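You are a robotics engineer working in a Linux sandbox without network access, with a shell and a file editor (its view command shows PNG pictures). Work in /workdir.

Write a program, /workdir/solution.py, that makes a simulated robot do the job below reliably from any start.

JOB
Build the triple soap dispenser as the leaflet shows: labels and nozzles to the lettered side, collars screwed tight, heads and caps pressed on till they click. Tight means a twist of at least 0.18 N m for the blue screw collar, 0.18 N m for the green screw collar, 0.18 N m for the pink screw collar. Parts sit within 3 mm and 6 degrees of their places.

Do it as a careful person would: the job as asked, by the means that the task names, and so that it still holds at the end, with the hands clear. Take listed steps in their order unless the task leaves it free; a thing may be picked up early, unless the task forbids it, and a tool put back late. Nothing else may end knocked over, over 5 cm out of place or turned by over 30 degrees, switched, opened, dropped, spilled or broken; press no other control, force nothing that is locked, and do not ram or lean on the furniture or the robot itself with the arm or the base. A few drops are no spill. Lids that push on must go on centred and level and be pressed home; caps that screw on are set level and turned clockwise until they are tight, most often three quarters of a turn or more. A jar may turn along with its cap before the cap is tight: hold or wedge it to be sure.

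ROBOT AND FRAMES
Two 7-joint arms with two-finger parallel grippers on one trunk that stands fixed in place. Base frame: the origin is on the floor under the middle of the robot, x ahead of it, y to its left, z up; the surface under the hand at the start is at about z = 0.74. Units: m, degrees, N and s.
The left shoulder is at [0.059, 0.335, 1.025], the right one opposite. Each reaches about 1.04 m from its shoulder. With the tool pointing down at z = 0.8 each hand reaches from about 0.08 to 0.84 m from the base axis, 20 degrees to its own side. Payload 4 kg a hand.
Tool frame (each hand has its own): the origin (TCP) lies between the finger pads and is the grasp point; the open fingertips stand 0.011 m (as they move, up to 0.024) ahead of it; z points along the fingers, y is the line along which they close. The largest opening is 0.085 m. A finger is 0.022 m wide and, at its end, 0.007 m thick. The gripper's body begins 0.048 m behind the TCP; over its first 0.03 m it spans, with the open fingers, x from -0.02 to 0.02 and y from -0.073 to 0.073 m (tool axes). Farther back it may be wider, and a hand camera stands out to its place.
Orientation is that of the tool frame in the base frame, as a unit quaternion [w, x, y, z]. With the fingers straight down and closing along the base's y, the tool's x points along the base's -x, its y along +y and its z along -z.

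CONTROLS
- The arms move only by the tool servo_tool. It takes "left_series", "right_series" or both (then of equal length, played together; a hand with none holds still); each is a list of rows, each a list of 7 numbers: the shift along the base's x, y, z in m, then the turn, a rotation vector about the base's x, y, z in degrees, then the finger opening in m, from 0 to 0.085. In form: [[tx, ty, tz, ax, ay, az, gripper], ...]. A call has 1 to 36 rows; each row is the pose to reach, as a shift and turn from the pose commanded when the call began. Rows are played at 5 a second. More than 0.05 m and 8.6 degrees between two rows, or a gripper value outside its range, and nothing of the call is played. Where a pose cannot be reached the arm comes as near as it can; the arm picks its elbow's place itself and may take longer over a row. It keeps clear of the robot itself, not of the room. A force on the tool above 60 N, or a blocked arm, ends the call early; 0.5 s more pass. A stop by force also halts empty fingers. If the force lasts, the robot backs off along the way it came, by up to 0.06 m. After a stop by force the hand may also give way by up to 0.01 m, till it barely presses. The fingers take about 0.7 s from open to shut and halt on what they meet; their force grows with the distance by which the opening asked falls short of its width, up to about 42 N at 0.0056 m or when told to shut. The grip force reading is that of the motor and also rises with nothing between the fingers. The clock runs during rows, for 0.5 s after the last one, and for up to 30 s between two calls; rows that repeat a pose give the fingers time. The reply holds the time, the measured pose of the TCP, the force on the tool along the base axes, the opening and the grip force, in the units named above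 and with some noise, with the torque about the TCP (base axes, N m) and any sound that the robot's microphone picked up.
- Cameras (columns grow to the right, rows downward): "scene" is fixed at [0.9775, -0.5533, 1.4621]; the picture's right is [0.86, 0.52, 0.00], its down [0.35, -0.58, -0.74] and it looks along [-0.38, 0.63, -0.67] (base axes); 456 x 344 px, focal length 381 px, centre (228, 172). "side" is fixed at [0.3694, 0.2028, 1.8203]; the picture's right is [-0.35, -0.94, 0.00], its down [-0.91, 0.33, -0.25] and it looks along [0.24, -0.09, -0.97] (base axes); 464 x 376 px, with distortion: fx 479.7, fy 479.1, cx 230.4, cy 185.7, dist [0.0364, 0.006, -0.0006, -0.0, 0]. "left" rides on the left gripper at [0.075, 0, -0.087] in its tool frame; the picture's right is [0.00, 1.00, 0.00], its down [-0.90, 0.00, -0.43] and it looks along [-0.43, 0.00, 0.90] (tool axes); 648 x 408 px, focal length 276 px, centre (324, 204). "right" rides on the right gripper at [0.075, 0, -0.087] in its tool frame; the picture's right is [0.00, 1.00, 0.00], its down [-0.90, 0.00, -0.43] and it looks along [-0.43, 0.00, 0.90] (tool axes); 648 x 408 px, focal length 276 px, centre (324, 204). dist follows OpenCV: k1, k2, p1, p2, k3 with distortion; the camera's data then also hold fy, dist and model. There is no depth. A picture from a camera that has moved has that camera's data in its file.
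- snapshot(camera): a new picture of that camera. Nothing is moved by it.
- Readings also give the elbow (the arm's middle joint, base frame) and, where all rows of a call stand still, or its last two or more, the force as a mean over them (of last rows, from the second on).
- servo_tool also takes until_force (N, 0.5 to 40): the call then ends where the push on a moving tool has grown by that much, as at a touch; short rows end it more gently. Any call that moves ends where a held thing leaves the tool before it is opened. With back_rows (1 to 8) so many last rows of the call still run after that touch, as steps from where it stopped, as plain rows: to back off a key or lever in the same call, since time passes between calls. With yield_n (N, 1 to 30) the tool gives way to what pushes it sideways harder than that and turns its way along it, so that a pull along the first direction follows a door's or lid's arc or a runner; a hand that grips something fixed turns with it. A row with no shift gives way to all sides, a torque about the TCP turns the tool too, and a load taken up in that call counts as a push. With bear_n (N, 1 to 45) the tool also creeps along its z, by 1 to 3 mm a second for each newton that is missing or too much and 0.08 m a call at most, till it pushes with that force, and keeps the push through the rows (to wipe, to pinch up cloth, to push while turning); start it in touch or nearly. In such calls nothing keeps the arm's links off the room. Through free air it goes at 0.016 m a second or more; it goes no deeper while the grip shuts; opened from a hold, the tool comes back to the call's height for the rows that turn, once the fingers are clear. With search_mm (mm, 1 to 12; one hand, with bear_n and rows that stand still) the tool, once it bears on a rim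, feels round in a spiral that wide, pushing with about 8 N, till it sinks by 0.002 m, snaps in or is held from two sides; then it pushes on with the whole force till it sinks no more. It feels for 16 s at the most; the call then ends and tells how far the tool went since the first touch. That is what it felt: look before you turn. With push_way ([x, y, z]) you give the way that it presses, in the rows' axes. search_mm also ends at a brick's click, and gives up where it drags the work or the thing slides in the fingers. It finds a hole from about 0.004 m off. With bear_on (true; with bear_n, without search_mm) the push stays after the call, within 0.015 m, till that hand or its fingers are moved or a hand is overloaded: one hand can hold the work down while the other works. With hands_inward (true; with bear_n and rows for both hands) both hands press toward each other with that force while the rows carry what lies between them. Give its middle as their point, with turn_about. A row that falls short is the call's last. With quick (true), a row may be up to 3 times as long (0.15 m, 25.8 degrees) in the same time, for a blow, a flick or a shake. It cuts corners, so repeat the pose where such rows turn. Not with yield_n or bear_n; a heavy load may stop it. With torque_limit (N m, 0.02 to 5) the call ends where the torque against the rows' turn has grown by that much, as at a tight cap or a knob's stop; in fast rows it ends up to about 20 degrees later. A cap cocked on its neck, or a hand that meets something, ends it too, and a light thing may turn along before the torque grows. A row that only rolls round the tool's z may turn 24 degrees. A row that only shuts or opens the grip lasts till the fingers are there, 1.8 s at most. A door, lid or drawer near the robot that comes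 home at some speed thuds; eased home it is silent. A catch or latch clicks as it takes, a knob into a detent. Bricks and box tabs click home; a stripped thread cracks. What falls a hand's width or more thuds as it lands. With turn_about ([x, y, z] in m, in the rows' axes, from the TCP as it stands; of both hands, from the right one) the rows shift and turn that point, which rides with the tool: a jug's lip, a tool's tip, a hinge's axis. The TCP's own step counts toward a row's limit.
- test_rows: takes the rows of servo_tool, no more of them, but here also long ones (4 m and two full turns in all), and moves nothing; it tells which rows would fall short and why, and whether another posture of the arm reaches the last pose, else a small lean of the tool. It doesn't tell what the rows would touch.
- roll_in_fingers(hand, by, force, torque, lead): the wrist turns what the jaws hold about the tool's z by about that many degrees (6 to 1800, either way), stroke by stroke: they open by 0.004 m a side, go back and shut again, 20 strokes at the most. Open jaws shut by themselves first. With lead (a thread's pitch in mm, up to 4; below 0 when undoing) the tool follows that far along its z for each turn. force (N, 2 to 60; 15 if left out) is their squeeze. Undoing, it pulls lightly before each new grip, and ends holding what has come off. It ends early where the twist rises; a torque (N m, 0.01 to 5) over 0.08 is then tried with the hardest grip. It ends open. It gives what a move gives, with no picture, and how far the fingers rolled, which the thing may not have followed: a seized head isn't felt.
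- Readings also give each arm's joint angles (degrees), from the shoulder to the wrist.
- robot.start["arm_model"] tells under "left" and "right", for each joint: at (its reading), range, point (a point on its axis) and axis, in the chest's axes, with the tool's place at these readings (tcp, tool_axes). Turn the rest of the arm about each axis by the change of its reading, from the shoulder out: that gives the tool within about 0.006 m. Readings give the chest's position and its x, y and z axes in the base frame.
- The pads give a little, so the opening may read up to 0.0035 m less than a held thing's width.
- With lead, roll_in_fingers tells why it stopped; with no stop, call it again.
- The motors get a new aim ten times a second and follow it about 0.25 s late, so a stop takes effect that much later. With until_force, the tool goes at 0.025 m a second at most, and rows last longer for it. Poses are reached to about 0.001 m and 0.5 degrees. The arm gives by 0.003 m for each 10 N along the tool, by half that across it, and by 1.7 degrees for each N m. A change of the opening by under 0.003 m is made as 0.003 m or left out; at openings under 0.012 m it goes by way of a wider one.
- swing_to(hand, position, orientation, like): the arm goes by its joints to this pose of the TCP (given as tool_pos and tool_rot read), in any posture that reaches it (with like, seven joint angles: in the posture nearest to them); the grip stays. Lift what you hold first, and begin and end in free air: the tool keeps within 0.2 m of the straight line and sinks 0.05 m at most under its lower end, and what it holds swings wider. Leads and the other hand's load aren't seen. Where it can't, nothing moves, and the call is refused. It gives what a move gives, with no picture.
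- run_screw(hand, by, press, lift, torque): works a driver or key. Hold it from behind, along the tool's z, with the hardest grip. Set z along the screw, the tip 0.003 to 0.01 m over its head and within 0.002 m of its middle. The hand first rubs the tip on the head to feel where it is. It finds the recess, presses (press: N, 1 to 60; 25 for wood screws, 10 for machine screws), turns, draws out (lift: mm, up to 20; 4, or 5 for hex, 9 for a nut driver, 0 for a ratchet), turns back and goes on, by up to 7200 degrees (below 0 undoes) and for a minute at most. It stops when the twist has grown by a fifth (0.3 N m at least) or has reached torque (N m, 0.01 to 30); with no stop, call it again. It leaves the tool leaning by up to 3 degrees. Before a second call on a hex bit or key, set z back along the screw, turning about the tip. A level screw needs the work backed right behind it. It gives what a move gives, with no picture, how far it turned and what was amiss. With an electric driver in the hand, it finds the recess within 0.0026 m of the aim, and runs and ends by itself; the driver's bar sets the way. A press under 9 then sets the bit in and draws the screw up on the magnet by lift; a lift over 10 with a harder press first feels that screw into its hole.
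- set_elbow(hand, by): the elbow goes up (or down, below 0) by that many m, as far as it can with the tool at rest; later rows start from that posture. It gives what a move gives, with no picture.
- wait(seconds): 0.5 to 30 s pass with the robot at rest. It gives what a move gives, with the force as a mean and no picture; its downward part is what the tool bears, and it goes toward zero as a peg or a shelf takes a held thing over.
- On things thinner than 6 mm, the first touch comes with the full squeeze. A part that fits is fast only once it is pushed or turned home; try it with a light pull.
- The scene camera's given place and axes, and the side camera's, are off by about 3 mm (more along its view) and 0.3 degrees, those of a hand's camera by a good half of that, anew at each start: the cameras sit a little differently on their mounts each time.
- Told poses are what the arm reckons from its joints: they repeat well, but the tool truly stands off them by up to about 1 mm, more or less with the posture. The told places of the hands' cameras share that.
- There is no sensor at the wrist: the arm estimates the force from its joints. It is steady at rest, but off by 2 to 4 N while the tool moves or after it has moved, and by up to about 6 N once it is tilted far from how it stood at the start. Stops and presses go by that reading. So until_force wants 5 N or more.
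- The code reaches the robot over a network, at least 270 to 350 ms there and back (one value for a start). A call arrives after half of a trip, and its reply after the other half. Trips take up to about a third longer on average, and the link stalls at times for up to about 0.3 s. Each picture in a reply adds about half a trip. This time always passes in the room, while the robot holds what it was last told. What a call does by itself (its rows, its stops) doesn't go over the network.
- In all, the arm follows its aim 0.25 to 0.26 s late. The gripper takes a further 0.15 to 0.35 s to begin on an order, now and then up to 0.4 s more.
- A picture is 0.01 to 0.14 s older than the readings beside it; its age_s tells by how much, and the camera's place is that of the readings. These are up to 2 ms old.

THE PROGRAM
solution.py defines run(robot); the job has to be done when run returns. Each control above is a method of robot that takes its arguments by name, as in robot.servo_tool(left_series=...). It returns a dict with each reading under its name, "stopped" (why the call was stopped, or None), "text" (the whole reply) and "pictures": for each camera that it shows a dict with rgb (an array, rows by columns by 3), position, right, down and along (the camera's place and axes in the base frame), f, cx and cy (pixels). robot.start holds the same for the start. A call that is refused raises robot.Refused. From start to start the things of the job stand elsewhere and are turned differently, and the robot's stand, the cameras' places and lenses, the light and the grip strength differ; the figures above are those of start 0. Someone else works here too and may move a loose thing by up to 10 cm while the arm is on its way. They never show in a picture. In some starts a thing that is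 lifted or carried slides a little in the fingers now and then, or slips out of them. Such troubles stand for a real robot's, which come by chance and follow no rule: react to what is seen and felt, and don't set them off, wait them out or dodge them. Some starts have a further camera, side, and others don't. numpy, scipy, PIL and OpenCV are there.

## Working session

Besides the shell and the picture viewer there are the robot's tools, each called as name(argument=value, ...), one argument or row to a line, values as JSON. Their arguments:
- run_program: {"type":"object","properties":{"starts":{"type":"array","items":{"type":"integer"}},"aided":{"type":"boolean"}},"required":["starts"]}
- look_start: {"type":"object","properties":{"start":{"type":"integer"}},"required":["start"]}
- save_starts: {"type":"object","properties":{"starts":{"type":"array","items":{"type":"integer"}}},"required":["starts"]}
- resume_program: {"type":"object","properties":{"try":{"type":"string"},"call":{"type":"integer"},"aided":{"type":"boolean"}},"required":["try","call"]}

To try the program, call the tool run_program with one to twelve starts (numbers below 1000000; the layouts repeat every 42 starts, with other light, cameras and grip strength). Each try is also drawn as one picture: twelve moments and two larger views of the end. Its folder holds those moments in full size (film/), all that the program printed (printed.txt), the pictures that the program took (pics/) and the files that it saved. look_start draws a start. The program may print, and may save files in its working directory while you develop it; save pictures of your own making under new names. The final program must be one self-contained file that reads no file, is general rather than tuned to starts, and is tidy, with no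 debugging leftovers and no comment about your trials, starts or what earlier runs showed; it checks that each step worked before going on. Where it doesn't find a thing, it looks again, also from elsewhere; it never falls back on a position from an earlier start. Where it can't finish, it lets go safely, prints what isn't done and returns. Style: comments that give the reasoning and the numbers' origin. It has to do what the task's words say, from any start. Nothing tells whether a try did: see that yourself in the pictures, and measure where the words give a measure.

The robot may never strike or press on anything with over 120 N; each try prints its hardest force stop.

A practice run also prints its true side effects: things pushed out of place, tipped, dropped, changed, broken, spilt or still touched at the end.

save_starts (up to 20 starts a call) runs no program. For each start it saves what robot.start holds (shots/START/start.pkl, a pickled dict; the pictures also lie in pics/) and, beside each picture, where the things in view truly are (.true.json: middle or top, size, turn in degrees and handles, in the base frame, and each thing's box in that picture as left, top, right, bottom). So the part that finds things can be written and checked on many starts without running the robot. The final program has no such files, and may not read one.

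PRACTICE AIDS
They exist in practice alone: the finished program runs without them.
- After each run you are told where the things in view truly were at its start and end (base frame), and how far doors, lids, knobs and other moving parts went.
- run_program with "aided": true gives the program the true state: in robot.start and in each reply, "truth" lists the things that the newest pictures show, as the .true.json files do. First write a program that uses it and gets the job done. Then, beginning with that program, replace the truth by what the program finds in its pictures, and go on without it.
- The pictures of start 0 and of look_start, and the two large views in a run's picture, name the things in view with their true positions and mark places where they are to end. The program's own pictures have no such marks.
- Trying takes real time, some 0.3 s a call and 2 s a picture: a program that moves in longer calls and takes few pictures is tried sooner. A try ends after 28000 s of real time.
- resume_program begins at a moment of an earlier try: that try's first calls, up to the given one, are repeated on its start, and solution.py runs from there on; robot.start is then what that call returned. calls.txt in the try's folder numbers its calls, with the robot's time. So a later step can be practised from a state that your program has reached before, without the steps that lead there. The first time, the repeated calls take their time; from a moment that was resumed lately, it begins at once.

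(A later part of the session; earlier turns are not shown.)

```bash
cd /workdir && cat src/a_head.py src/b_geom.py src/c_shape.py src/d_parts.py
```

```text
"""Builds the triple soap dispenser in the leaflet's order."""
import copy
import itertools
import math

import cv2
import numpy as np
from scipy.ndimage import gaussian_filter1d
from scipy.spatial import KDTree
from scipy.spatial.transform import Rotation
# ------------------------------------------------------------------------------------------------
# Poses are 4x4 matrices, lengths are metres and angles degrees, as in the robot's controls.
# ------------------------------------------------------------------------------------------------

def frame(at=(0, 0, 0), axes=None):
    pose = np.eye(4)
    pose[:3, 3] = at
    if axes is not None:
        pose[:3, :3] = axes
    return pose


def turn(vector):
    return Rotation.from_rotvec(vector, degrees=True).as_matrix()


def turn_between(start, end):
    """The rotation vector, about the base's axes, that leads from one pose to the other."""
    return Rotation.from_matrix(end[:3, :3] @ start[:3, :3].T).as_rotvec(degrees=True)


def upright(x, y, z, yaw=0.0):
    return frame((x, y, z), turn((0, 0, yaw)))


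def inverse(pose):
    return np.linalg.inv(pose)


def carry(pose, points):
    return np.asarray(points) @ pose[:3, :3].T + pose[:3, 3]


def shifted(pose, x=0.0, y=0.0, z=0.0):
    return frame((x, y, z)) @ pose


def yaw_of(pose):
    return math.degrees(math.atan2(pose[1, 0] - pose[0, 1], pose[0, 0] + pose[1, 1]))


def lean_of(pose):
    """How far a part's own z leans from the vertical."""
    return math.degrees(math.acos(np.clip(pose[2, 2], -1, 1)))


def wrap(angle, period=360.0):
    return (angle + period / 2) % period - period / 2


def length(vector):
    return float(np.linalg.norm(vector))


def heading(angle):
    return np.array([math.cos(math.radians(angle)), math.sin(math.radians(angle)), 0.0])
# ------------------------------------------------------------------------------------------------
# Shapes: every part is a few upright prisms. The same model serves for seeing and for clearance.
# ------------------------------------------------------------------------------------------------

class Prism:
    """A rectangle of half sides a, b at (x, y), widened all round by r, from z0 up to z1; with no
    rectangle it is a cylinder. Sizes are given in mm. `edges` names the edges that show well
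    enough to fit on: t(op), b(ottom), s(ides), in capitals if only where they form the outline."""

    def __init__(self, r, z0, z1, a=0.0, b=0.0, x=0.0, y=0.0, edges="TBS", n=28):
        self.r, self.z0, self.z1 = r / 1e3, z0 / 1e3, z1 / 1e3
        self.half, self.mid = np.array([a, b]) / 1e3, np.array([x, y]) / 1e3
        self.edges, self.side_count = edges, max(2, n // 4)
        self.ring, self.out = self.ring_of(n)
        round_corner = [self.r * heading(angle)[:2] for angle in range(15, 360, 30)]
        self.corners = np.array([[*(self.mid + np.sign(p) * self.half + p), z] for p in round_corner for z in (self.z0, self.z1)])

    def ring_of(self, n):
        """About n points round the cross-section, with their outward normals."""
        points, normals = [], []
        if not self.half.any():
            normals = [heading(360 * k / n)[:2] for k in range(n)]
            points = [self.r * normal for normal in normals]
        else:
            for side in range(4):
                normal, along = heading(90 * side)[:2], heading(90 * side + 90)[:2]
                reach, span = self.half[side % 2], self.half[1 - side % 2]
                count = max(1, round(n * span / self.half.sum() / 2))
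                for k in range(count):
                    points.append(normal * (reach + self.r) + along * span * ((2 * k + 1) / count - 1) * 0.94)
                    normals.append(normal)
        return np.array(points) + self.mid, np.array(normals)

    def flat_distance(self, xy):
        """Signed distance from the cross-section."""
        d = np.abs(xy - self.mid) - self.half
        return np.linalg.norm(np.maximum(d, 0), axis=-1) + np.minimum(d.max(axis=-1), 0) - self.r

    def distance(self, points):
        flat = self.flat_distance(points[..., :2])
        up = np.maximum(self.z0 - points[..., 2], points[..., 2] - self.z1)
        return np.hypot(np.maximum(flat, 0), np.maximum(up, 0)) + np.minimum(np.maximum(flat, up), 0)

    def side_lines(self, eye):
        """The two upright lines where the wall turns away from the eye: foot points and normals."""
        to_eye = eye[:2] - self.mid
        lines = []
        for sign in (1, -1):
            corner = np.zeros(2)
            for _ in range(3):
                way = to_eye - corner
                spread = math.acos(min(1.0, self.r / max(length(way), 1e-6)))
                normal = heading(math.degrees(math.atan2(way[1], way[0]) + sign * spread))[:2]
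                corner = np.sign(normal) * self.half
            lines.append((self.mid + corner + self.r * normal, normal))
        return lines


class Shape:
    """Solids less holes. `look` tells how its outline stands out: by 'hue', as 'dark', or 'any' way."""

    def __init__(self, solids, holes=(), look="any"):
        self.solids, self.holes, self.look = solids, holes, look
        self.height = max(s.z1 for s in solids)
        self.radius = max(length(np.abs(s.mid) + s.half) + s.r for s in solids)

    def distance(self, points):
        return np.min([s.distance(points) for s in self.solids], axis=0)

    def surface(self, spacing=0.005):
        """Points all over the tops and walls, to keep the gripper away from."""
        points = []
        for s in self.solids:
            rim = s.ring_of(math.ceil((8 * s.half.sum() + 2 * math.pi * s.r) / spacing) + 4)[0]
            for z in np.linspace(s.z0, s.z1, math.ceil((s.z1 - s.z0) / spacing) + 1):
                points.append(np.column_stack([rim, np.full(len(rim), z)]))
            x, y = (np.arange(-size, size, spacing) + spacing / 2 for size in s.half + s.r)
            top = np.stack(np.meshgrid(x + s.mid[0], y + s.mid[1], s.z1), axis=-1).reshape(-1, 3)
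            points.append(top[s.flat_distance(top[:, :2]) < 0])
        points = np.concatenate(points)
        for h in self.holes:
            points = points[h.distance(points) > 0]
        return points

    def blocks(self, points, eye, beyond=0.0):
        """Whether the shape lies between each point and the eye, or up to `beyond` times as far
        behind the point. All in the shape's frame."""
        way = eye - points
        rise = np.where(np.abs(way[:, 2]) < 1e-9, 1e-9, way[:, 2])
        flat = np.maximum((way[:, :2] ** 2).sum(axis=1), 1e-12)
        skin = 0.0002
        hit = np.zeros(len(points), bool)
        for s in self.solids:
            ends = (np.array([[s.z0 + skin], [s.z1 - skin]]) - points[:, 2]) / rise
            nearest = ((s.mid - points[:, :2]) * way[:, :2]).sum(axis=1) / flat
            reach = (length(s.half) + s.r) / np.sqrt(flat)
            first = np.maximum(np.maximum(ends.min(axis=0), nearest - reach), -beyond)
            last = np.minimum(np.minimum(ends.max(axis=0), nearest + reach), 1.0)
            test = np.flatnonzero((last > first) & ~hit)
            if len(test):
                t = first[test] + np.linspace(0, 1, 11)[:, None] * (last - first)[test]
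                along = points[test] + t[..., None] * way[test]
                inside = s.flat_distance(along[..., :2]) < -skin
                for h in self.holes:
                    if h.z0 < s.z1 and h.z1 > s.z0:
                        inside &= h.distance(along) > skin
                hit[test] = inside.any(axis=0)
        return hit

    def edges(self, eye):
        """Edge points as seen from the eye: place, direction across the edge (out of the solid or
        hole), whether it is a hole's, and whether it is in sight. All in the shape's frame."""
        rows = []
        for s in (*self.solids, *self.holes):
            hole = s in self.holes
            for letter in s.edges:
                if letter in "sS":
                    count = s.side_count
                    heights = s.z0 + (s.z1 - s.z0) * (np.arange(count) + 0.5) / count
                    for foot, normal in s.side_lines(eye):
                        rows.append(np.column_stack([np.tile(foot, (count, 1)), heights, np.tile(
                            [*normal, 0, 0, 0, 1, hole, letter == "S"], (count, 1))]))
                else:
                    z, up = (s.z1, 1.0) if letter in "tT" else (s.z0, -1.0)
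                    one = np.ones(len(s.ring))
                    rows.append(np.column_stack([s.ring, z * one, s.out, (0 if hole else up) * one, -s.out[:, 1],
                                                 s.out[:, 0], 0 * one, hole * one, letter.isupper() * one]))
        rows = np.concatenate(rows)
        points, outward, tangent = rows[:, :3], rows[:, 3:6], rows[:, 6:9]
        hole, outline_only = rows[:, 9] > 0, rows[:, 10] > 0
        across = np.cross(tangent, eye - points)
        across /= np.maximum(np.linalg.norm(across, axis=1, keepdims=True), 1e-9)
        across *= np.where((across * outward).sum(axis=1) < 0, -1.0, 1.0)[:, None]
        outline = ~self.blocks(points + 0.0008 * across, eye, beyond=2.0) & ~hole
        seen = ~self.blocks(points, eye) & (outline | ~outline_only)
        return points, across, hole, outline, seen
# ------------------------------------------------------------------------------------------------
# The parts. Sizes were measured by fitting these shapes to close pictures. A part's frame has its
# origin under its axis; labels and nozzles face its -y, and blue is at the stand's -x.
# ------------------------------------------------------------------------------------------------

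TABLE = 0.74
COLOURS = ("blue", "green", "pink")
POCKETS = (-68, 0, 68)      # mm along the stand, in the order of COLOURS
POSTS = (-114, 114)
SLOTS = (-50, 0, 50)        # mm along the rack that holds the inserts


class Kind:
    """A shape and how to hold it: the `width` between the pads, how `low` on it the fingertips may
    go, and how far behind the tips its axis passes (`bite`), all in mm. It looks the same again
    after `period` degrees (0: round). With `flats`, the pads must lie on those faces, given as
    the tool's yaw and the place along x. It is sought by its cross-section at the `levels` (mm),
    which repeats after `outline_period` degrees, standing `rest` mm above the table."""

    def __init__(self, shape, width=0.0, low=0.0, bite=0.0, period=0, flats=None, levels=(), outline_period=None, rest=0.0):
        self.shape, self.period, self.flats = shape, period, flats
        self.levels, self.outline_period, self.rest = levels, outline_period or period, rest / 1e3
        self.width, self.low, self.bite = width / 1e3, low / 1e3, bite / 1e3
        self.cloud = shape.surface()


STAND = Kind(Shape(
    [Prism(3, 0, 29.7, 127, 37, edges="t", n=60)]
    + [Prism(7, 29.7, 93.5, x=x, edges="Ts", n=12) for x in POSTS]
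    + [Prism(4, 93.5, 113, x=x, edges="s", n=12) for x in POSTS],
    [Prism(0, 8, 29.71, 24.7, 24.7, x=x, edges="tb", n=24) for x in POCKETS]),
    period=360, levels=(2, 29), outline_period=180)
BOTTLE = Kind(Shape(
    [Prism(4.5, 0, 84, 19.2, 19.2), Prism(14, 84, 112.5, edges="TS")],
    [Prism(10.7, 60, 112.51, edges="t")], "hue"),
    width=28, low=88, bite=12, period=360, levels=(3, 83), outline_period=90)
YOKE = Kind(Shape(
    [Prism(6, 0, 8, 121, 18, edges="TB", n=60)],
    [Prism(15.3, -0.01, 8.01, x=x, edges="t", n=20) for x in POCKETS]
    + [Prism(4.8, -0.01, 8.01, x=x, edges="t", n=12) for x in POSTS], "dark"),
    width=48, low=-2, bite=6, period=180, flats=[(yaw, x) for yaw in (0, 180) for x in (0, -68, 68)],
    levels=(7,), rest=14)
CAP = Kind(Shape([Prism(10.4, 0, 15.5), Prism(8.6, 15.5, 19, edges="T")], look="dark"),
           width=20.8, low=4, bite=7, levels=(1, 15))
INSERT = Kind(Shape(
    [Prism(2.8, 0, 55, edges=""), Prism(8.5, 55, 78, edges=""), Prism(13.4, 78, 80, edges="t", n=24),
     Prism(6.8, 80, 103, edges="ts", n=16), Prism(3.3, 103, 120, edges="ts", n=12)]),
    width=13.6, low=83, bite=9)
COLLAR = Kind(Shape([Prism(17.3, 0, 17.5)], [Prism(7.5, -0.01, 17.51, edges="t", n=20)], "hue"),
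              width=34.6, low=5, bite=6, levels=(1, 17))
HEAD = Kind(Shape(
    [Prism(11.9, 0, 16.6), Prism(10.7, 16.6, 20, edges="T"),
     Prism(0.5, 13, 17.5, 3.4, 13.5, y=-22, edges="TB", n=24)], look="hue"),
    width=23.8, low=4, bite=7, period=360, levels=(15,))
RACK = Kind(Shape(
    [Prism(0.5, 82, 90, 84.5, 24.5, edges="tb", n=40), Prism(0.5, 0, 7, 84.5, 34.5, edges="TB", n=40)]
    + [Prism(0.5, 7, 82, 4, 24.5, x=x, edges="") for x in (-80, 80)], look="hue"), period=180, levels=(5, 89))
TRESTLE = Kind(Shape([Prism(0.5, 0, 14, 5, 36, x=x, edges="") for x in (-34, 34)]), period=180)


class Part:
    def __init__(self, name, kind, pose=None, colour=None):
        self.name, self.kind, self.pose, self.colour = name, kind, pose, colour
        self.last_seen = None       # x and y, while it has no pose
        self.front_known = False    # for labelled parts: whether the pose tells which side has the label
        self.racked = kind is INSERT

    def lose(self, where):
        self.pose, self.last_seen, self.front_known = None, where[:2, 3], False

    def at(self, pose):
        return Part(self.name, self.kind, pose, self.colour)

    @property
    def cloud(self):
        return carry(self.pose, self.kind.cloud)


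def fingertips(opening):
    """How far ahead of the TCP the tips stand: the fingers swing forward as they close."""
    return float(np.interp(opening, (0.02, 0.045, 0.06, 0.072, 0.085), (0.024, 0.022, 0.019, 0.016, 0.011)))


def gripper_boxes(opening):
    """One half (y > 0) of the gripper as boxes, by low and high corner in the tool frame. Sizes are
    from its description and from pictures that one hand took of the other."""
    w, tip = opening * 500, fingertips(opening) * 1e3
    return np.array([
        [(-11, w, tip - 6), (11, w + 7, tip)],                          # fingertip
        [(-11, w, tip - 44), (11, w + 14, tip - 6)],                    # pad
        [(-18, w, -100), (18, w + 32, tip - 43)],                       # linkage
        [(-18, w, -100), (18, (w + 32 + 70) / 2, -35)],
        [(-20, 0, -100), (20, max(70, w + 32), -48)],                   # palm
        [(-56, 0, -125), (100, 45, -78)],                               # camera and its bracket
        [(-56, 0, -380), (80, 55, -125)]]) / 1e3                        # wrist
```

```bash
cd /workdir && cat src/e_vision.py src/f_find.py
```

```text
# ------------------------------------------------------------------------------------------------
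# Seeing: pictures, and fitting shapes to their edges
# ------------------------------------------------------------------------------------------------

# Weights on r, g, b that answer to one colour and not to grey, so shadows leave no edge in them.
HUE = {"blue": (-1.0, 0.0, 1.0), "green": (-0.5, 1.0, -0.5), "pink": (1.0, -1.0, 0.0),
       "wood": (1.0, 0.0, -1.0), "white": (-0.7, 0.0, 1.3)}


def ramp(value, low, high):
    return np.clip((value - low) / (high - low), 0, 1)


class View:
    """A picture, scaled so that the table reads (1, 1, 1) whatever the light and the camera."""

    def __init__(self, picture, arm):
        self.lens = np.array([[picture["f"], 0, picture["cx"] - 0.5], [0, picture["f"], picture["cy"] - 0.5], [0, 0, 1]])
        self.arm, self.tool, self.maps = arm, arm.pose, {}
        self.held = [arm.load.at(arm.pose @ arm.grip)] if arm.load else []
        half = gripper_boxes(arm.width)[:5]
        self.boxes = np.concatenate([half, np.sort(half * (1, -1, 1), axis=1)])
        rgb = np.asarray(picture["rgb"], np.float32)
        self.size = rgb.shape[1::-1]
        pixels = rgb[:int(0.6 * len(rgb)):4, ::4].reshape(-1, 3)
        grey = pixels[(np.ptp(pixels, axis=1) < 0.2 * pixels.max(axis=1)) & (pixels.min(axis=1) > 85)]
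        self.rgb = rgb / np.float32(np.median(grey, axis=0) if len(grey) > 200 else 150.0)

    @property
    def pose(self):
        return self.tool @ self.arm.mount

    def from_tool(self, tool):
        """The same camera with the tool elsewhere, to foresee what it would show from there."""
        view, move = copy.copy(self), tool @ inverse(self.tool)
        view.tool, view.held = tool, [part.at(move @ part.pose) for part in self.held]
        return view

    def project(self, points):
        """Pixels and depths."""
        local = carry(inverse(self.pose), points)
        return (local @ self.lens[:2].T) / np.maximum(local[..., 2:], 0.004), local[..., 2]

    def sample(self, image, pixels):
        pixels = np.float32(pixels)
        return cv2.remap(image, pixels[..., 0], pixels[..., 1], cv2.INTER_LINEAR, borderMode=cv2.BORDER_REPLICATE)

    def likeness(self, colour):
        """For each pixel, from 0 to 1, how much it looks like this colour."""
        if colour not in self.maps:
            r, g, b = cv2.split(cv2.GaussianBlur(self.rgb, (0, 0), 0.7))
            total = r + g + b + 0.25            # the constant keeps the grain of black things colourless
            self.maps[colour] = np.float32({
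                "blue": lambda: ramp((b - r) / total, 0.07, 0.13) * ramp(b, 0.15, 0.3),
                "green": lambda: ramp((g - np.maximum(r, b)) / total, 0.035, 0.075),
                "pink": lambda: ramp((r - g) / total, 0.07, 0.13) * ramp((b - g) / total, -0.02, 0.0),
                "wood": lambda: ramp((r - b) / total, 0.06, 0.12) * ramp((g - b) / total, 0.02, 0.05) * (r > g),
                "slate": lambda: np.interp(cv2.blur((b - r) / total, (3, 3)), (-0.004, 0.018, 0.05, 0.08), (0, 1, 1, 0)),
                "black": lambda: ramp(-np.maximum(np.maximum(r, g), b), -0.75, -0.42),
                "bare": lambda: ramp(g, 0.55, 0.7) * ramp(-np.ptp([r, g, b], axis=0) / total, -0.05, -0.03),
            }[colour]())
        return self.maps[colour]

    def open_pixels(self, parts):
        """1 where neither the gripper nor one of these parts is in the picture."""
        mask = np.ones(self.size[::-1], np.uint8)
        solids = [carry(self.tool, list(itertools.product(*box.T))) for box in self.boxes]
        solids += [carry(part.pose, s.corners) for part in parts + self.held for s in part.kind.shape.solids]
        for corners in solids:
            pixels, depth = self.project(corners)
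            if depth.min() > 0.005:
                cv2.fillConvexPoly(mask, cv2.convexHull(np.int32(np.round(pixels))), 0)
        return np.float32(cv2.erode(mask, np.ones((3, 3), np.uint8), borderValue=0))

    def shows(self, points, parts, but=None, margin=4):
        """Which points are in the picture and hidden neither by the gripper nor by a part."""
        pixels, depth = self.project(points)
        shown = (depth > 0.02) & ((pixels > margin) & (pixels < np.subtract(self.size, margin + 1))).all(axis=1)
        eye = self.pose[:3, 3]
        if shown.any():
            start = carry(inverse(self.tool), eye)
            way = carry(inverse(self.tool), points) - start
            cuts = (self.boxes[:, :, None] - start) / np.where(np.abs(way) < 1e-9, 1e-9, way)
            enter, leave = cuts.min(axis=1).max(axis=2), cuts.max(axis=1).min(axis=2)
            shown &= ~((enter < leave) & (enter < 1) & (leave > 0)).any(axis=0)
        way = points - eye
        way /= np.linalg.norm(way, axis=1, keepdims=True)
        for part in parts + self.held:
            shape = part.kind.shape
            middle = carry(part.pose, (0, 0, shape.height / 2)) - eye
            test = shown & (middle @ middle - (way @ middle) ** 2 < shape.radius ** 2 + shape.height ** 2 / 4)
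            if test.any() and part is not but:
                back = inverse(part.pose)
                shown[test] = ~shape.blocks(carry(back, points[test]), carry(back, eye))
        return shown

    def detail(self, points, parts, but=None):
        """How well the points show, as the mean of the pixels to a millimetre at each."""
        distance = np.linalg.norm(points - self.pose[:3, 3], axis=1)
        return float((self.shows(points, parts, but, margin=10) * 0.001 * self.lens[0, 0] / distance).mean())


class Edges:
    """A part's edges in one view: their points, how each one's pixel moves across the edge with the
    point (`pull`), how far off the picture's edge lies (`off`, in pixels) and how clear it is.
    They are sought `reach` m to either side, and 2 pixels at least."""

    def __init__(self, part, view, reach, others):
        shape, eye = part.kind.shape, view.pose[:3, 3]
        points, across, hole, outline, seen = shape.edges(carry(inverse(part.pose), eye))
        points, across = carry(part.pose, points), across @ part.pose[:3, :3].T
        for side in (0.0015, -0.0015):          # an edge next to a cover would be taken for the cover's
            if seen.any():
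                seen[seen] = view.shows(points[seen] + side * across[seen], others, but=part)
        self.view, self.points = view, points[seen]
        self.pull, self.off, self.weight, self.reach = np.zeros((0, 3)), np.zeros(0), np.zeros(0), np.zeros(0)
        if not seen.any():
            return
        pixels, depth = view.project(self.points)
        normal = across[seen] @ view.pose[:3, :2]
        scale = np.linalg.norm(normal, axis=1, keepdims=True)
        normal /= scale
        self.pull = across[seen] * view.lens[0, 0] / (depth[:, None] * scale)

        reach = max(2, round(reach * view.lens[0, 0] / np.median(depth)))
        steps = np.arange(-reach - 3, reach + 3.01, 0.5)
        line = pixels[:, None] + steps[:, None] * normal[:, None]
        profile = sum(view.sample(view.rgb, line + k * (normal[:, ::-1] * (1, -1))[:, None]) for k in (-1, 0, 1)) / 3
        slope = gaussian_filter1d(profile, 1.6, axis=1, order=1) * 2
        answer = np.sqrt((slope ** 2).mean(axis=2))
        if shape.look == "hue":
            answer[outline[seen]] = -(slope @ HUE[part.colour])[outline[seen]]
            answer[hole[seen]] = slope.mean(axis=2)[hole[seen]]
        elif shape.look == "dark":
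            answer[outline[seen]] = slope.mean(axis=2)[outline[seen]]
        peak = (answer >= np.roll(answer, 1, axis=1)) & (answer >= np.roll(answer, -1, axis=1)) & (np.abs(steps) <= reach)
        best = np.where(peak, answer * np.exp(-0.8 * (steps / reach) ** 2), -1).argmax(axis=1).clip(1, len(steps) - 2)
        rows = np.arange(len(best))
        before, top, after = (answer[rows, best + k] for k in (-1, 0, 1))
        self.off = steps[best] + 0.25 * np.clip((before - after) / np.minimum(before - 2 * top + after, -1e-9), -2, 2)
        self.reach = np.full(len(rows), reach)
        self.weight = ramp(top, 0.012, 0.05) * peak[rows, best]        # grain alone gives slopes of about 0.01

    def slopes(self, about):
        """How `off` shrinks with a shift (m) and a turn (degrees) about this point."""
        return np.hstack([self.pull, np.radians(np.cross(self.points - about, self.pull))])


EDGE_NOISE = 0.6    # pixels; about twice the scatter, since neighbouring points err alike


def solve(edges, slopes, moved, freedom):
    """The step that best explains the edges, ignoring strays, given that the unknowns have already
    `moved` from where they were believed to within `freedom`; the doubt left in each; and the share
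    of the edge points that then lie within a pixel of a clear edge."""
    off, weight, reach = (np.concatenate([getattr(e, name) for e in edges]) for name in ("off", "weight", "reach"))
    prior = 1 / np.maximum(freedom, 1e-7) ** 2
    step = np.zeros(len(prior))
    for narrowing in np.geomspace(1, 4, 6):
        weights = weight / (1 + ((off - slopes @ step) * narrowing / reach) ** 2) ** 2 / EDGE_NOISE ** 2
        normal = slopes.T @ (slopes * weights[:, None]) + np.diag(prior)
        step = np.linalg.solve(normal, slopes.T @ (weights * off) - prior * moved)
    support = (np.sqrt(weight) * (np.abs(off - slopes @ step) < 1.0)).sum() / max(len(off), 1)
    return step, np.sqrt(np.diag(np.linalg.inv(normal))), float(support)


def nudge(step, about):
    return frame(about + step[:3], turn(step[3:])) @ frame(-about)


def narrowing_from(reach):
    return [reach / 2 ** k for k in range(5) if reach / 2 ** k > 0.0012] + [0.0, 0.0]


class Fit:
    """Moves the parts as one body onto their edges in the views. `freedom` gives the doubt in x, y, z
    and in the turns about them, along the axes of `pivot` and about its origin."""

    def __init__(self, parts, views, others, freedom, reach, pivot=None):
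        pivot = frame(parts[0].pose[:3, 3]) if pivot is None else pivot
        axes = np.kron(np.eye(2), pivot[:3, :3])
        self.moved = np.zeros(6)
        for within in narrowing_from(reach):
            edges = [Edges(part, view, within, others) for part in parts for view in views]
            slopes = np.concatenate([e.slopes(pivot[:3, 3]) for e in edges]) @ axes
            step, self.doubt, self.support = solve(edges, slopes, self.moved, np.array(freedom, float))
            for part in parts:
                part.pose = nudge(axes @ step, pivot[:3, 3]) @ part.pose
            pivot = shifted(pivot, *(axes @ step)[:3])
            self.moved += step
        self.count = len(slopes)


def on_table(xy, yaw, z=0.0):
    return (xy, xy, z, 0, 0, yaw)


def calibrate(arm, views, parts):
    """Finds how the camera sits on its mount: the same parts must show in the same places in views
    taken with the tool turned different ways. The parts' places are solved along with it."""
    parts = [part.at(part.pose) for part in parts]
    freedom = np.array([0.002] * 3 + [0.25] * 3 + [0.003, 0.003, 2.0] * len(parts))
    moved = np.zeros(len(freedom))
    for within in narrowing_from(0.006):
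        edges, slopes = [], []
        for (k, part), view in itertools.product(enumerate(parts), views):
            edges.append(Edges(part, view, within, parts))
            slopes.append(np.zeros((len(edges[-1].off), len(freedom))))
            slopes[-1][:, :6] = -edges[-1].slopes(view.pose[:3, 3]) @ np.kron(np.eye(2), view.pose[:3, :3])
            slopes[-1][:, 6 + 3 * k:9 + 3 * k] = edges[-1].slopes(part.pose[:3, 3])[:, [0, 1, 5]]
        step = solve(edges, np.concatenate(slopes), moved, freedom)[0]
        moved += step
        arm.mount = arm.mount @ nudge(step[:6], np.zeros(3))
        for part, (x, y, yaw) in zip(parts, step[6:].reshape(-1, 3)):
            part.pose = nudge(np.array([x, y, 0, 0, 0, yaw]), part.pose[:3, 3]) @ part.pose
# ------------------------------------------------------------------------------------------------
# Finding things on the table
# ------------------------------------------------------------------------------------------------

class Ground:
    """A piece of the table (x and y from, x and y to) as a grid onto which pictures are mapped."""

    def __init__(self, area, cell):
        self.corner, self.cell = np.array(area[:2]), cell
        self.shape = tuple(int((high - low) / cell) for low, high in zip(area[:2], area[2:]))
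        self.xy = self.corner + cell * np.stack(np.mgrid[:self.shape[0], :self.shape[1]], axis=-1)

    def map(self, view, image, z):
        """The image as it would lie on the level plane at this height; 0 where it has nothing."""
        plane = np.array([[0, self.cell, self.corner[0]], [self.cell, 0, self.corner[1]], [0, 0, z], [0, 0, 1]])
        to_picture = view.lens @ (inverse(view.pose) @ plane)[:3]
        mapped = cv2.warpPerspective(image, to_picture, self.shape[::-1], flags=cv2.INTER_LINEAR | cv2.WARP_INVERSE_MAP)
        mapped[(self.xy - view.pose[:2, 3]) @ view.pose[:2, 2] + (z - view.pose[2, 3]) * view.pose[2, 2] < 0.02] = 0
        return mapped

    def footprints(self, views, image_of, levels, known):
        """Where something stands that shows in image_of(view) at all these heights, as a mean over the
        views, and where any view sees. The known parts hide what is behind them; near views count most."""
        total, weight = np.zeros((2, *self.shape), np.float32)
        for view in views:
            free = view.open_pixels(known)
            seen = np.min([self.map(view, free, z) for z in levels], axis=0) > 0.9
            seen = seen * (0.1 / (((self.xy - view.pose[:2, 3]) ** 2).sum(axis=2) + 0.1)) ** 2
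            total += seen * np.min([self.map(view, image_of(view), z) for z in levels], axis=0)
            weight += seen
        return total / np.maximum(weight, 1e-6), weight > 0.02


def disc(cells):
    return cv2.getStructuringElement(cv2.MORPH_ELLIPSE, (cells, cells))


def largest_patch(mask):
    """The convex outline of the mask's largest patch, filled."""
    patch = np.zeros(mask.shape, np.uint8)
    outlines = cv2.findContours(np.uint8(mask), cv2.RETR_EXTERNAL, cv2.CHAIN_APPROX_SIMPLE)[0]
    if outlines:
        cv2.fillConvexPoly(patch, cv2.convexHull(max(outlines, key=cv2.contourArea)), 1)
    return patch


class Room:
    """The table's front and right edges, and what stands on it besides the job: leaflet and caddy."""

    def __init__(self, views):
        self.ground = ground = Ground((0.12, -0.75, 1.15, 0.75), 0.005)
        x, y = ground.xy[..., 0], ground.xy[..., 1]
        bare = ground.footprints(views, lambda view: view.likeness("bare"), [TABLE], [])[0]
        self.front = float(x[np.argmax(bare[:, np.abs(y[0]) < 0.55].mean(axis=1) > 0.6), 0])
        gap = (bare[(x[:, 0] > self.front) & (x[:, 0] < self.front + 0.3)].mean(axis=0) < 0.3) & (y[0] < -0.5)
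        self.right = float(y[0, gap].max(initial=-0.7))
        self.area = (self.front - 0.03, self.right - 0.03, self.front + 0.62, 0.64)

        # Paper reads over 1.17 and the caddy under 0.5; the table's rear half reads 0.7 to 1.05.
        light, seen = ground.footprints(views, lambda view: view.rgb.mean(axis=2), [TABLE], [])
        rear = seen & (x > self.front + 0.33)
        leaflet = largest_patch(cv2.morphologyEx(np.uint8(rear & (light > 1.13)), cv2.MORPH_CLOSE, disc(3)))
        caddy = largest_patch(cv2.morphologyEx(np.uint8(rear & (light < 0.55)), cv2.MORPH_OPEN, disc(21)))
        self.clutter = np.float32(leaflet | caddy)
        # The leaflet leans back by 30 degrees and is 0.26 m high; the caddy's rim is 0.13 m high, its handle 0.21.
        height = np.maximum(np.minimum(1.73 * ground.cell * np.cumsum(leaflet, axis=0), 0.27) * leaflet,
                            np.minimum(0.14 + ground.cell * cv2.distanceTransform(caddy, cv2.DIST_L2, 3), 0.22) * caddy)
        height = cv2.dilate(np.float32(height), disc(3))[::2, ::2]
        lowest = cv2.erode(height, disc(3))
        self.cloud = np.array([(*xy, TABLE + z) for xy, low, top in zip(ground.xy[::2, ::2][height > 0], lowest[height > 0], height[height > 0])
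                               for z in np.arange(top, low - 0.005, -0.01)]).reshape(-1, 3)

    def holds(self, xy, margin=0.0):
        """Whether these points are on the open table, by this margin."""
        free = cv2.distanceTransform(np.uint8(self.clutter == 0), cv2.DIST_L2, 3) * self.ground.cell
        cell = np.clip(np.int32((xy - self.ground.corner) / self.ground.cell), 0, np.subtract(self.ground.shape, 1))
        return (free[cell[..., 0], cell[..., 1]] > margin) & (xy > np.add((self.front, self.right), margin)).all(axis=-1)


def candidates(part, views, known, room, area, count=3):
    """Poses at which the part's footprint is filled with its colour and has none around it, with
    that contrast from 0 to 1, the best first."""
    kind = part.kind
    ground = Ground(area, 0.005 if kind.shape.radius > 0.05 else 0.0025)
    levels = [TABLE + kind.rest + z / 1e3 for z in kind.levels]
    filled, seen = ground.footprints(views, lambda view: view.likeness(part.colour), levels, known)
    if kind.shape.radius > 0.05:        # holes, pockets and inserts leave gaps of up to 30 mm in the big parts
        filled = cv2.morphologyEx(filled, cv2.MORPH_CLOSE, disc(7))
    seen = np.float32(seen & (ground.xy > (room.front, room.right)).all(axis=-1))
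    size = math.ceil((kind.shape.radius + 0.012) / ground.cell)
    grid = np.stack([*np.mgrid[-size:size + 1, -size:size + 1] * ground.cell, np.zeros((2 * size + 1,) * 2)], axis=-1)
    solids = [s for s in kind.shape.solids if s.z0 < kind.levels[-1] / 1e3 <= s.z1]
    spacing = math.degrees(0.005 / kind.shape.radius)
    best, best_yaw = np.zeros((2, *ground.shape))
    for yaw in np.arange(0, kind.outline_period, spacing) if kind.outline_period else [0.0]:
        distance = np.min([s.flat_distance((grid @ turn((0, 0, yaw)))[..., :2]) for s in solids], axis=0)
        means = []
        for zone, unseen in ((distance < -0.001, 0.0), ((distance > 0.002) & (distance < 0.006 + ground.cell), 0.5)):
            zone = np.float32(zone / zone.sum())
            share, found = (cv2.filter2D(image, -1, zone, borderType=cv2.BORDER_CONSTANT) for image in (seen, filled * seen))
            means.append((found + unseen * np.maximum(0.7 - share, 0)) / np.maximum(share, 0.7))
        better = means[0] - means[1] > best
        best[better], best_yaw[better] = (means[0] - means[1])[better], yaw
    best *= room.holds(ground.xy)
    found = []
    for _ in range(count):
        peak = np.unravel_index(best.argmax(), best.shape)
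        found.append((float(best[peak]), upright(*ground.xy[peak], TABLE + kind.rest, best_yaw[peak])))
        best[np.linalg.norm(ground.xy - ground.xy[peak], axis=2) < max(0.02, kind.shape.radius / 2)] = 0
    return found


def locate(part, views, known, room, area):
    """Looks for the part standing on the table and sets its pose; tells whether it was found. Each
    view judges by itself, since two of them may disagree by some millimetres about a place."""
    best, yaw = (0.0, None), 8 if part.kind.period else 0
    for contrast, pose in candidates(part, views, known, room, area):
        if contrast > max(0.2, best[0]):
            trial = part.at(pose)
            clearest = sorted(views, key=lambda view: -view.detail(trial.cloud[::5], known))[:3]
            Fit([trial], clearest, known, on_table(0.005, yaw), 0.006 + trial.kind.shape.radius / 20)
            fits = [Fit([trial.at(trial.pose)], [view], known, on_table(0.003, yaw / 4), 0.004) for view in clearest]
            support = sum(fit.support * fit.count for fit in fits) / max(sum(fit.count for fit in fits), 1)
            log(part.name, round(contrast, 2), round(support, 2), np.round(trial.pose[:2, 3], 3))
            if support > 0.45 and contrast * support > best[0]:
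                best = (contrast * support, trial.pose)
    if best[0]:
        part.pose = best[1]
    return best[0] > 0


def sharpness(view, points, normal):
    """How many pixels a centimetre takes up across a patch that faces this way."""
    way = view.pose[:3, 3] - points.mean(axis=0)
    return max(0.0, 0.01 * view.lens[0, 0] * (way @ normal) / length(way) ** 2)


def label_patches(part, pose):
    """Where the labels would be with the part in this pose: points, and the colour that tells. The
    stand has three coloured ones of 56 by 16 mm; a bottle's is white, on a wall of its own colour."""
    if part.kind is STAND:
        return [(carry(pose, np.array([(x + dx, -40.5, z) for dx in range(-20, 21, 5) for z in (13, 15, 17)]) / 1e3), colour)
                for colour, x in zip(COLOURS, POCKETS)]
    return [(carry(pose, np.array([(x, -24.2, z) for x in (-10, -5, 0, 5, 10) for z in range(32, 61, 7)]) / 1e3), part.colour)]


def read_front(part, views, others):
    """Turns the pose of a bottle or the stand so that its -y is the labelled side; tells whether
    that side could be made out."""
    sides = [part.pose @ upright(0, 0, 0, yaw) for yaw in range(0, 360, part.kind.outline_period)]
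    evidence, marks = [], []
    for pose in sides:
        total = weight = 0.0
        for (points, colour), view in itertools.product(label_patches(part, pose), views):
            pixels, shown = sharpness(view, points, -pose[:3, 1]), view.shows(points, others, but=part)
            if pixels > 1.5 and shown.mean() > 0.5:
                share = view.sample(view.likeness(colour), view.project(points[shown])[0][None]).mean()
                total += pixels * ((share - 0.25 if part.kind is STAND else 0.65 - share))
                weight += pixels
        marks.append((round(float(total / max(weight, 1e-6)), 2), round(float(weight), 1)))
        evidence.append(total / max(weight, 4.0))       # an unseen side has none either way
    log(part.name, marks)
    part.pose = sides[int(np.argmax(evidence))]
    first, second = sorted(evidence)[:-3:-1]
    return first - second > 0.2
```

```bash
cd /workdir && cat src/g_arm.py src/h_plan.py
```

```text
# ------------------------------------------------------------------------------------------------
# The arms
# ------------------------------------------------------------------------------------------------

OPEN = 0.085
WRIST_BEHIND = 0.3095   # wrist centre behind the TCP, from arm_model
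REACH = (0.29, 0.715)   # shoulder to wrist with the elbow bent by 135 and by 26 degrees (limits: 145, 2)
ROLL = (10.0, 310.0)    # see Arm.roll; the last joint's +-175 degrees less room for the elbow's swing
PARK = {"left": (0.45, 0.48, 1.02), "right": (0.40, -0.60, 1.02)}
CLEARING = {"left": (0.38, 0.13, 1.0), "right": (0.38, -0.54, 1.0)}
POINT_DOWN = np.diag([-1.0, 1.0, -1.0])


class Setback(Exception):
    """Something did not go as planned; the step may be tried again."""


class Stuck(Exception):
    """The step cannot be done."""


def tool_pose(at, yaw, tilt=0.0):
    """Fingers down, closing along a level line. The camera looks toward `yaw`, and `tilt` swings
    the fingertips that way too."""
    return frame(at, turn((0, 0, yaw)) @ turn((0, -tilt, 0)) @ POINT_DOWN)


def tool_yaw(pose):
    return math.degrees(math.atan2(-pose[0, 1], pose[1, 1]))


class Arm:
    def __init__(self, robot, side, readings):
        self.robot, self.side, self.readings = robot, side, readings
        self.sign = 1.0 if side == "left" else -1.0
        self.shoulder = np.add(robot.start["arm_model"][side]["point"][1], robot.start["chest position"])
        self.opening = OPEN             # the commanded opening
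        # The camera's pose in the tool frame. Its told place wanders by a millimetre round the tool's
        # as that turns, so it is read only once, and then calibrated.
        told = robot.start["pictures"][side]
        axes = Rotation.from_matrix(np.transpose([told["right"], told["down"], told["along"]]))
        self.mount = inverse(self.pose) @ frame(told["position"], axes.as_matrix())
        self.load = None                # the part in the fingers
        self.grip = None                # its pose in the tool frame
        self.view = None                # its camera's last picture

    @property
    def pose(self):
        w, x, y, z = self.readings[self.side + "_tool_rot"]
        return frame(self.readings[self.side + "_tool_pos"], Rotation.from_quat([x, y, z, w]).as_matrix())

    @property
    def width(self):
        return self.readings[self.side + "_grip_width"]

    @property
    def twist(self):
        """The torque on the tool about the vertical; positive while it turns something clockwise."""
        return self.readings[self.side + "_torque"][2]

    def holds(self, kind):
        """The pads give by up to 3.5 mm."""
        return self.opening == 0 and -0.0045 < self.width - kind.width < 0.003

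    def wrist(self, pose):
        return pose[:3, 3] - WRIST_BEHIND * pose[:3, 2]

    def bearing(self, point):
        return math.degrees(math.atan2(point[1] - self.shoulder[1], point[0] - self.shoulder[0]))

    def roll(self, pose, near=160.0):
        """How far the tool is turned away from looking straight out from the shoulder, which is
        where the last joint has its dead sector: each arm can only turn one way round from there."""
        return near + wrap(self.sign * (tool_yaw(pose) - self.bearing(self.wrist(pose))) - near)

    def stretch(self, pose):
        return length(self.wrist(pose) - self.shoulder)

    def reaches(self, pose):
        return REACH[0] <= self.stretch(pose) <= REACH[1] and ROLL[0] <= self.roll(pose) <= ROLL[1]

    def within_reach(self, pose):
        """The pose, moved level toward or away from the shoulder as far as the elbow needs."""
        arm = self.wrist(pose) - self.shoulder
        wanted = np.clip(length(arm), *REACH)
        flat = math.sqrt(max(wanted ** 2 - arm[2] ** 2, 0.01))
        return shifted(pose, *(arm[:2] * (flat / length(arm[:2]) - 1)))

    def path(self, goals, step=0.04):
        """Poses along straight lines from the present pose, turning the way round that the last
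        joint allows. That joint reads about 160 less the roll."""
        poses, start = [], self.pose
        roll = self.roll(start, 160 - self.readings[self.side + "_joint angles"][6])
        for goal in goals:
            spin = wrap(tool_yaw(goal) - tool_yaw(start))
            swing = wrap(self.bearing(self.wrist(goal)) - self.bearing(self.wrist(start)))
            if abs(spin - swing) > 15:
                spin += 360 * round((self.sign * (self.roll(goal) - roll) + swing - spin) / 360)
            rest = turn_between(start, upright(0, 0, 0, -spin) @ goal)
            shift = goal[:3, 3] - start[:3, 3]
            count = max(1, math.ceil(length(shift) / step), math.ceil((abs(spin) + length(rest)) / 8))
            for t in np.arange(1, count) / count:
                pose = frame(start[:3, 3] + t * shift, turn((0, 0, t * spin)) @ turn(t * rest) @ start[:3, :3])
                poses.append(self.within_reach(pose) if abs(spin) > 15 else pose)
            poses.append(goal)
            start, roll = goal, roll + self.sign * (spin - swing)
        return [pose for last, goal in zip([self.pose] + poses, poses) for pose in self._split(last, goal)]

    @staticmethod
    def _split(start, goal):
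        """Keeps a row under its limit of 0.05 m."""
        count = math.ceil(length(goal[:3, 3] - start[:3, 3]) / 0.048)
        return [frame(start[:3, 3] + t * (goal[:3, 3] - start[:3, 3]), turn(t * turn_between(start, goal)) @ start[:3, :3])
                for t in np.arange(1, count) / count] + [goal]

    def rows(self, poses, start):
        return [[*map(float, pose[:3, 3] - start[:3, 3]), *map(float, turn_between(start, pose)),
                 float(self.opening)] for pose in poses]

    def call(self, control, **arguments):
        reply = getattr(self.robot, control)(**arguments)
        self.readings.update(reply)
        return reply

    def play(self, poses, **options):
        """Runs the poses as rows and gives the last reply. Rows count from the commanded pose, which
        is not told; counting from the measured one makes each move correct the one before."""
        start = self.pose
        for first in range(0, len(poses), 20):      # 20 rows of 8 degrees stay short of half a turn
            part = poses[first:first + 20]
            reply = self.call("servo_tool", **{self.side + "_series": self.rows(part, start)}, **options)
            if reply["stopped"]:
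                break
            start = part[-1]
        return reply

    def miss(self, goal):
        """How far the tool is from the goal, with a degree counted as 2 mm."""
        return max(length(self.pose[:3, 3] - goal[:3, 3]), 0.002 * length(turn_between(self.pose, goal)))

    def move(self, *goals, step=0.04, within=0.004, if_needed=False):
        """Through free air, by way of each goal, to `within` of the last."""
        if if_needed and self.miss(goals[-1]) <= within:
            return
        for _ in range(3):
            poses = self.path(goals, step)
            stopped = self.play(poses + poses[-1:])["stopped"]
            if stopped:
                raise Setback(stopped)
            goals = goals[-1:]
            if self.miss(goals[0]) <= within:
                return
        if self.miss(goals[0]) > 0.006:
            raise Setback("the arm fell short")

    def feel_to(self, goal, force=10, step=0.01):
        """Slowly along a straight line; tells whether it touched something on the way. The force
        reading wanders by up to 4 N while the arm moves."""
        return bool(self.play(self.path([goal], step) + [goal], until_force=force)["stopped"])

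    def descend(self, goal, within=0.001):
        """Down among the parts, where nothing should be in the way."""
        self.move(shifted(goal, z=self.pose[2, 3] - goal[2, 3]), within=0.002, if_needed=True)
        if self.feel_to(goal):
            raise Setback("something is in the way of the hand")
        self.move(goal, step=0.005, within=within, if_needed=True)

    def rise(self, height):
        """Straight up to this height of the TCP."""
        if height > self.pose[2, 3] + 0.002:
            self.move(self.within_reach(shifted(self.pose, z=height - self.pose[2, 3])), step=0.02, within=0.006)

    def press(self, force):
        """Bears straight down with this force; tells whether something snapped in."""
        return "heard: snap" in self.play([self.pose] * 8, bear_n=force, push_way=[0, 0, -1])["text"]

    def look(self):
        self.call("wait", seconds=0.5)      # the arm creeps on by 0.3 mm after a move
        self.view = View(self.robot.snapshot(camera=self.side)["pictures"][self.side], self)
        return self.view

    def set_fingers(self, opening):
        self.opening = float(np.clip(opening, 0, OPEN))
        self.play([self.pose])

    def facing(self, at, roll, tilt=0.0):
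        """The tool at this point, turned by `roll` from looking straight out."""
        return tool_pose(at, self.bearing(at) + self.sign * roll, tilt)

    def park(self):
        """Out on its own side, yet far enough from the shoulder that the upper arm leans forward."""
        goal = self.facing(PARK[self.side], np.clip(self.roll(self.pose), 90, 230))
        if length(self.pose[:3, 3] - goal[:3, 3]) > 0.02:
            self.move(shifted(self.pose, z=max(0.0, 0.95 - self.pose[2, 3])), goal)

    def untwist(self):
        """Turning the tool swings the elbow round, and once the upper arm leans back the arm cannot
        find its way out again. So it is then swung into a plain posture, away from wall and shelf."""
        joints = self.readings[self.side + "_joint angles"]
        if joints[1] > 3 and abs(joints[2]) < 75:
            return
        goal = self.facing(CLEARING[self.side], np.clip(self.roll(self.pose), 110, 230))
        self.play(self.path([frame(goal[:3, 3], self.pose[:3, :3])]))
        x, y, z, w = map(float, Rotation.from_matrix(goal[:3, :3]).as_quat())
        try:
            self.call("swing_to", hand=self.side, position=list(CLEARING[self.side]), orientation=[w, x, y, z],
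                      like=[-self.sign * self.bearing(goal[:3, 3]), 12, 0, 100, 0, 70, 175 - self.roll(goal)])
        except self.robot.Refused:
            pass
# ------------------------------------------------------------------------------------------------
# Choosing grips
# ------------------------------------------------------------------------------------------------

def clearance(tool, opening, cloud):
    """The gripper's least distance from the points, and its body's from the table, up to 2 cm."""
    boxes = gripper_boxes(opening)
    points = carry(inverse(tool), cloud)
    points[:, 1] = np.abs(points[:, 1])
    x, y, z = points.T
    points = points[(y < 0.1) & (z < 0.045) & (np.abs(x) < np.where(z < -0.055, 0.12, 0.04))]   # the rest is 2 cm off
    gaps = np.maximum(np.maximum(boxes[:, :1] - points, points - boxes[:, 1:]), 0)
    lowest = tool[2, 3] + (boxes[2:] * tool[2, :3]).min(axis=1).sum(axis=1).min()
    return min(math.sqrt((gaps ** 2).sum(axis=2).min(initial=0.02 ** 2)), lowest - TABLE)


def tool_on(kind, yaw, tilt, along=0.0):
    """The tool's pose in the frame of a part that it holds."""
    height = kind.low + kind.bite * math.cos(math.radians(tilt)) + 0.011 * abs(math.sin(math.radians(tilt)))
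    return tool_pose((along / 1e3, 0, height), yaw, tilt) @ frame((0, 0, kind.bite - fingertips(kind.width)))


def nearby(cloud, point):
    """The points that a gripper at this point could come near: within a cone that opens upward."""
    rise = cloud[:, 2] - point[2]
    return cloud[(rise > -0.022) & (np.hypot(*(cloud[:, :2] - point[:2]).T) < 0.15 + rise)]


class Plan:
    """One way to carry a part: the arm, its hold (the tool in the part's frame), the part's pose at
    the far end, and how wide the fingers may open on the way in."""

    def __init__(self, cost, arm, hold, goal, opening):
        self.cost, self.arm, self.hold, self.goal, self.opening = cost, arm, hold, goal, opening


def pose_cost(arm, tool, lift, opening, cloud, least):
    """What speaks against holding the tool there and `lift` above; infinite if it cannot be done."""
    top = shifted(tool, z=lift)
    if not (arm.reaches(tool) and arm.reaches(top)):
        return math.inf
    room = clearance(tool, opening, cloud)
    if room < least:
        return math.inf
    inward = -tool[:3, 2] @ heading(arm.bearing(tool[:3, 3]))       # the wrist bends up to 117 degrees only
    return (4 * max(0.0, 1 - room / 0.02) ** 2 + max(0.0, arm.stretch(top) - 0.69) / 0.015
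            + max(0.0, 0.36 - arm.stretch(tool)) / 0.04 + 6 * max(0.0, inward))


def plans(arms, part, goal, others, carry_z, any_turn=False, tilts=(0, 15, -15, 30, -30, 45, -45)):
    """All ways to take the part from where it is to the goal in one grip, the best first. `others`
    is the cloud of all else; the part's foot travels at carry_z."""
    kind, found = part.kind, []
    holds = kind.flats or [(yaw, 0) for yaw in range(0, 360, 15)]
    turns = range(0, 360, 15 if any_turn else kind.period or 15)
    here, there = (nearby(others, carry(pose, (0, 0, kind.low))) for pose in (part.pose, goal))
    for tilt, arm in itertools.product(tilts, arms):
        if len(found) > 20 and (tilt / 20) ** 2 > min(plan.cost for plan in found) - 1:
            break
        setting = {}
        for yaw, along in holds:
            hold = tool_on(kind, yaw, tilt, along)
            if not arm.reaches(part.pose @ hold) or clearance(part.pose @ hold, kind.width + 0.008, part.cloud) < 0.0015:
                continue
            taking, opening = min((pose_cost(arm, part.pose @ hold, carry_z - part.pose[2, 3], kind.width + spare, here, 0.003)
                                   + extra, kind.width + spare) for spare, extra in ((0.024, 0.0), (0.012, 1.0)))
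            if taking == math.inf:
                continue
            for spin in turns:
                end, key = goal @ upright(0, 0, 0, spin), ((yaw + spin) % 360, along * math.cos(math.radians(spin)))
                if key not in setting:
                    setting[key] = pose_cost(arm, end @ hold, carry_z - end[2, 3], kind.width + 0.008, there, 0.0015)
                cost = (taking + setting[key] + (tilt / 20) ** 2 + abs(along) / 40
                        + abs(arm.roll(part.pose @ hold) - arm.roll(end @ hold)) / 300)
                if cost < math.inf:
                    found.append(Plan(cost, arm, hold, end, opening))
    return sorted(found, key=lambda plan: plan.cost)
```

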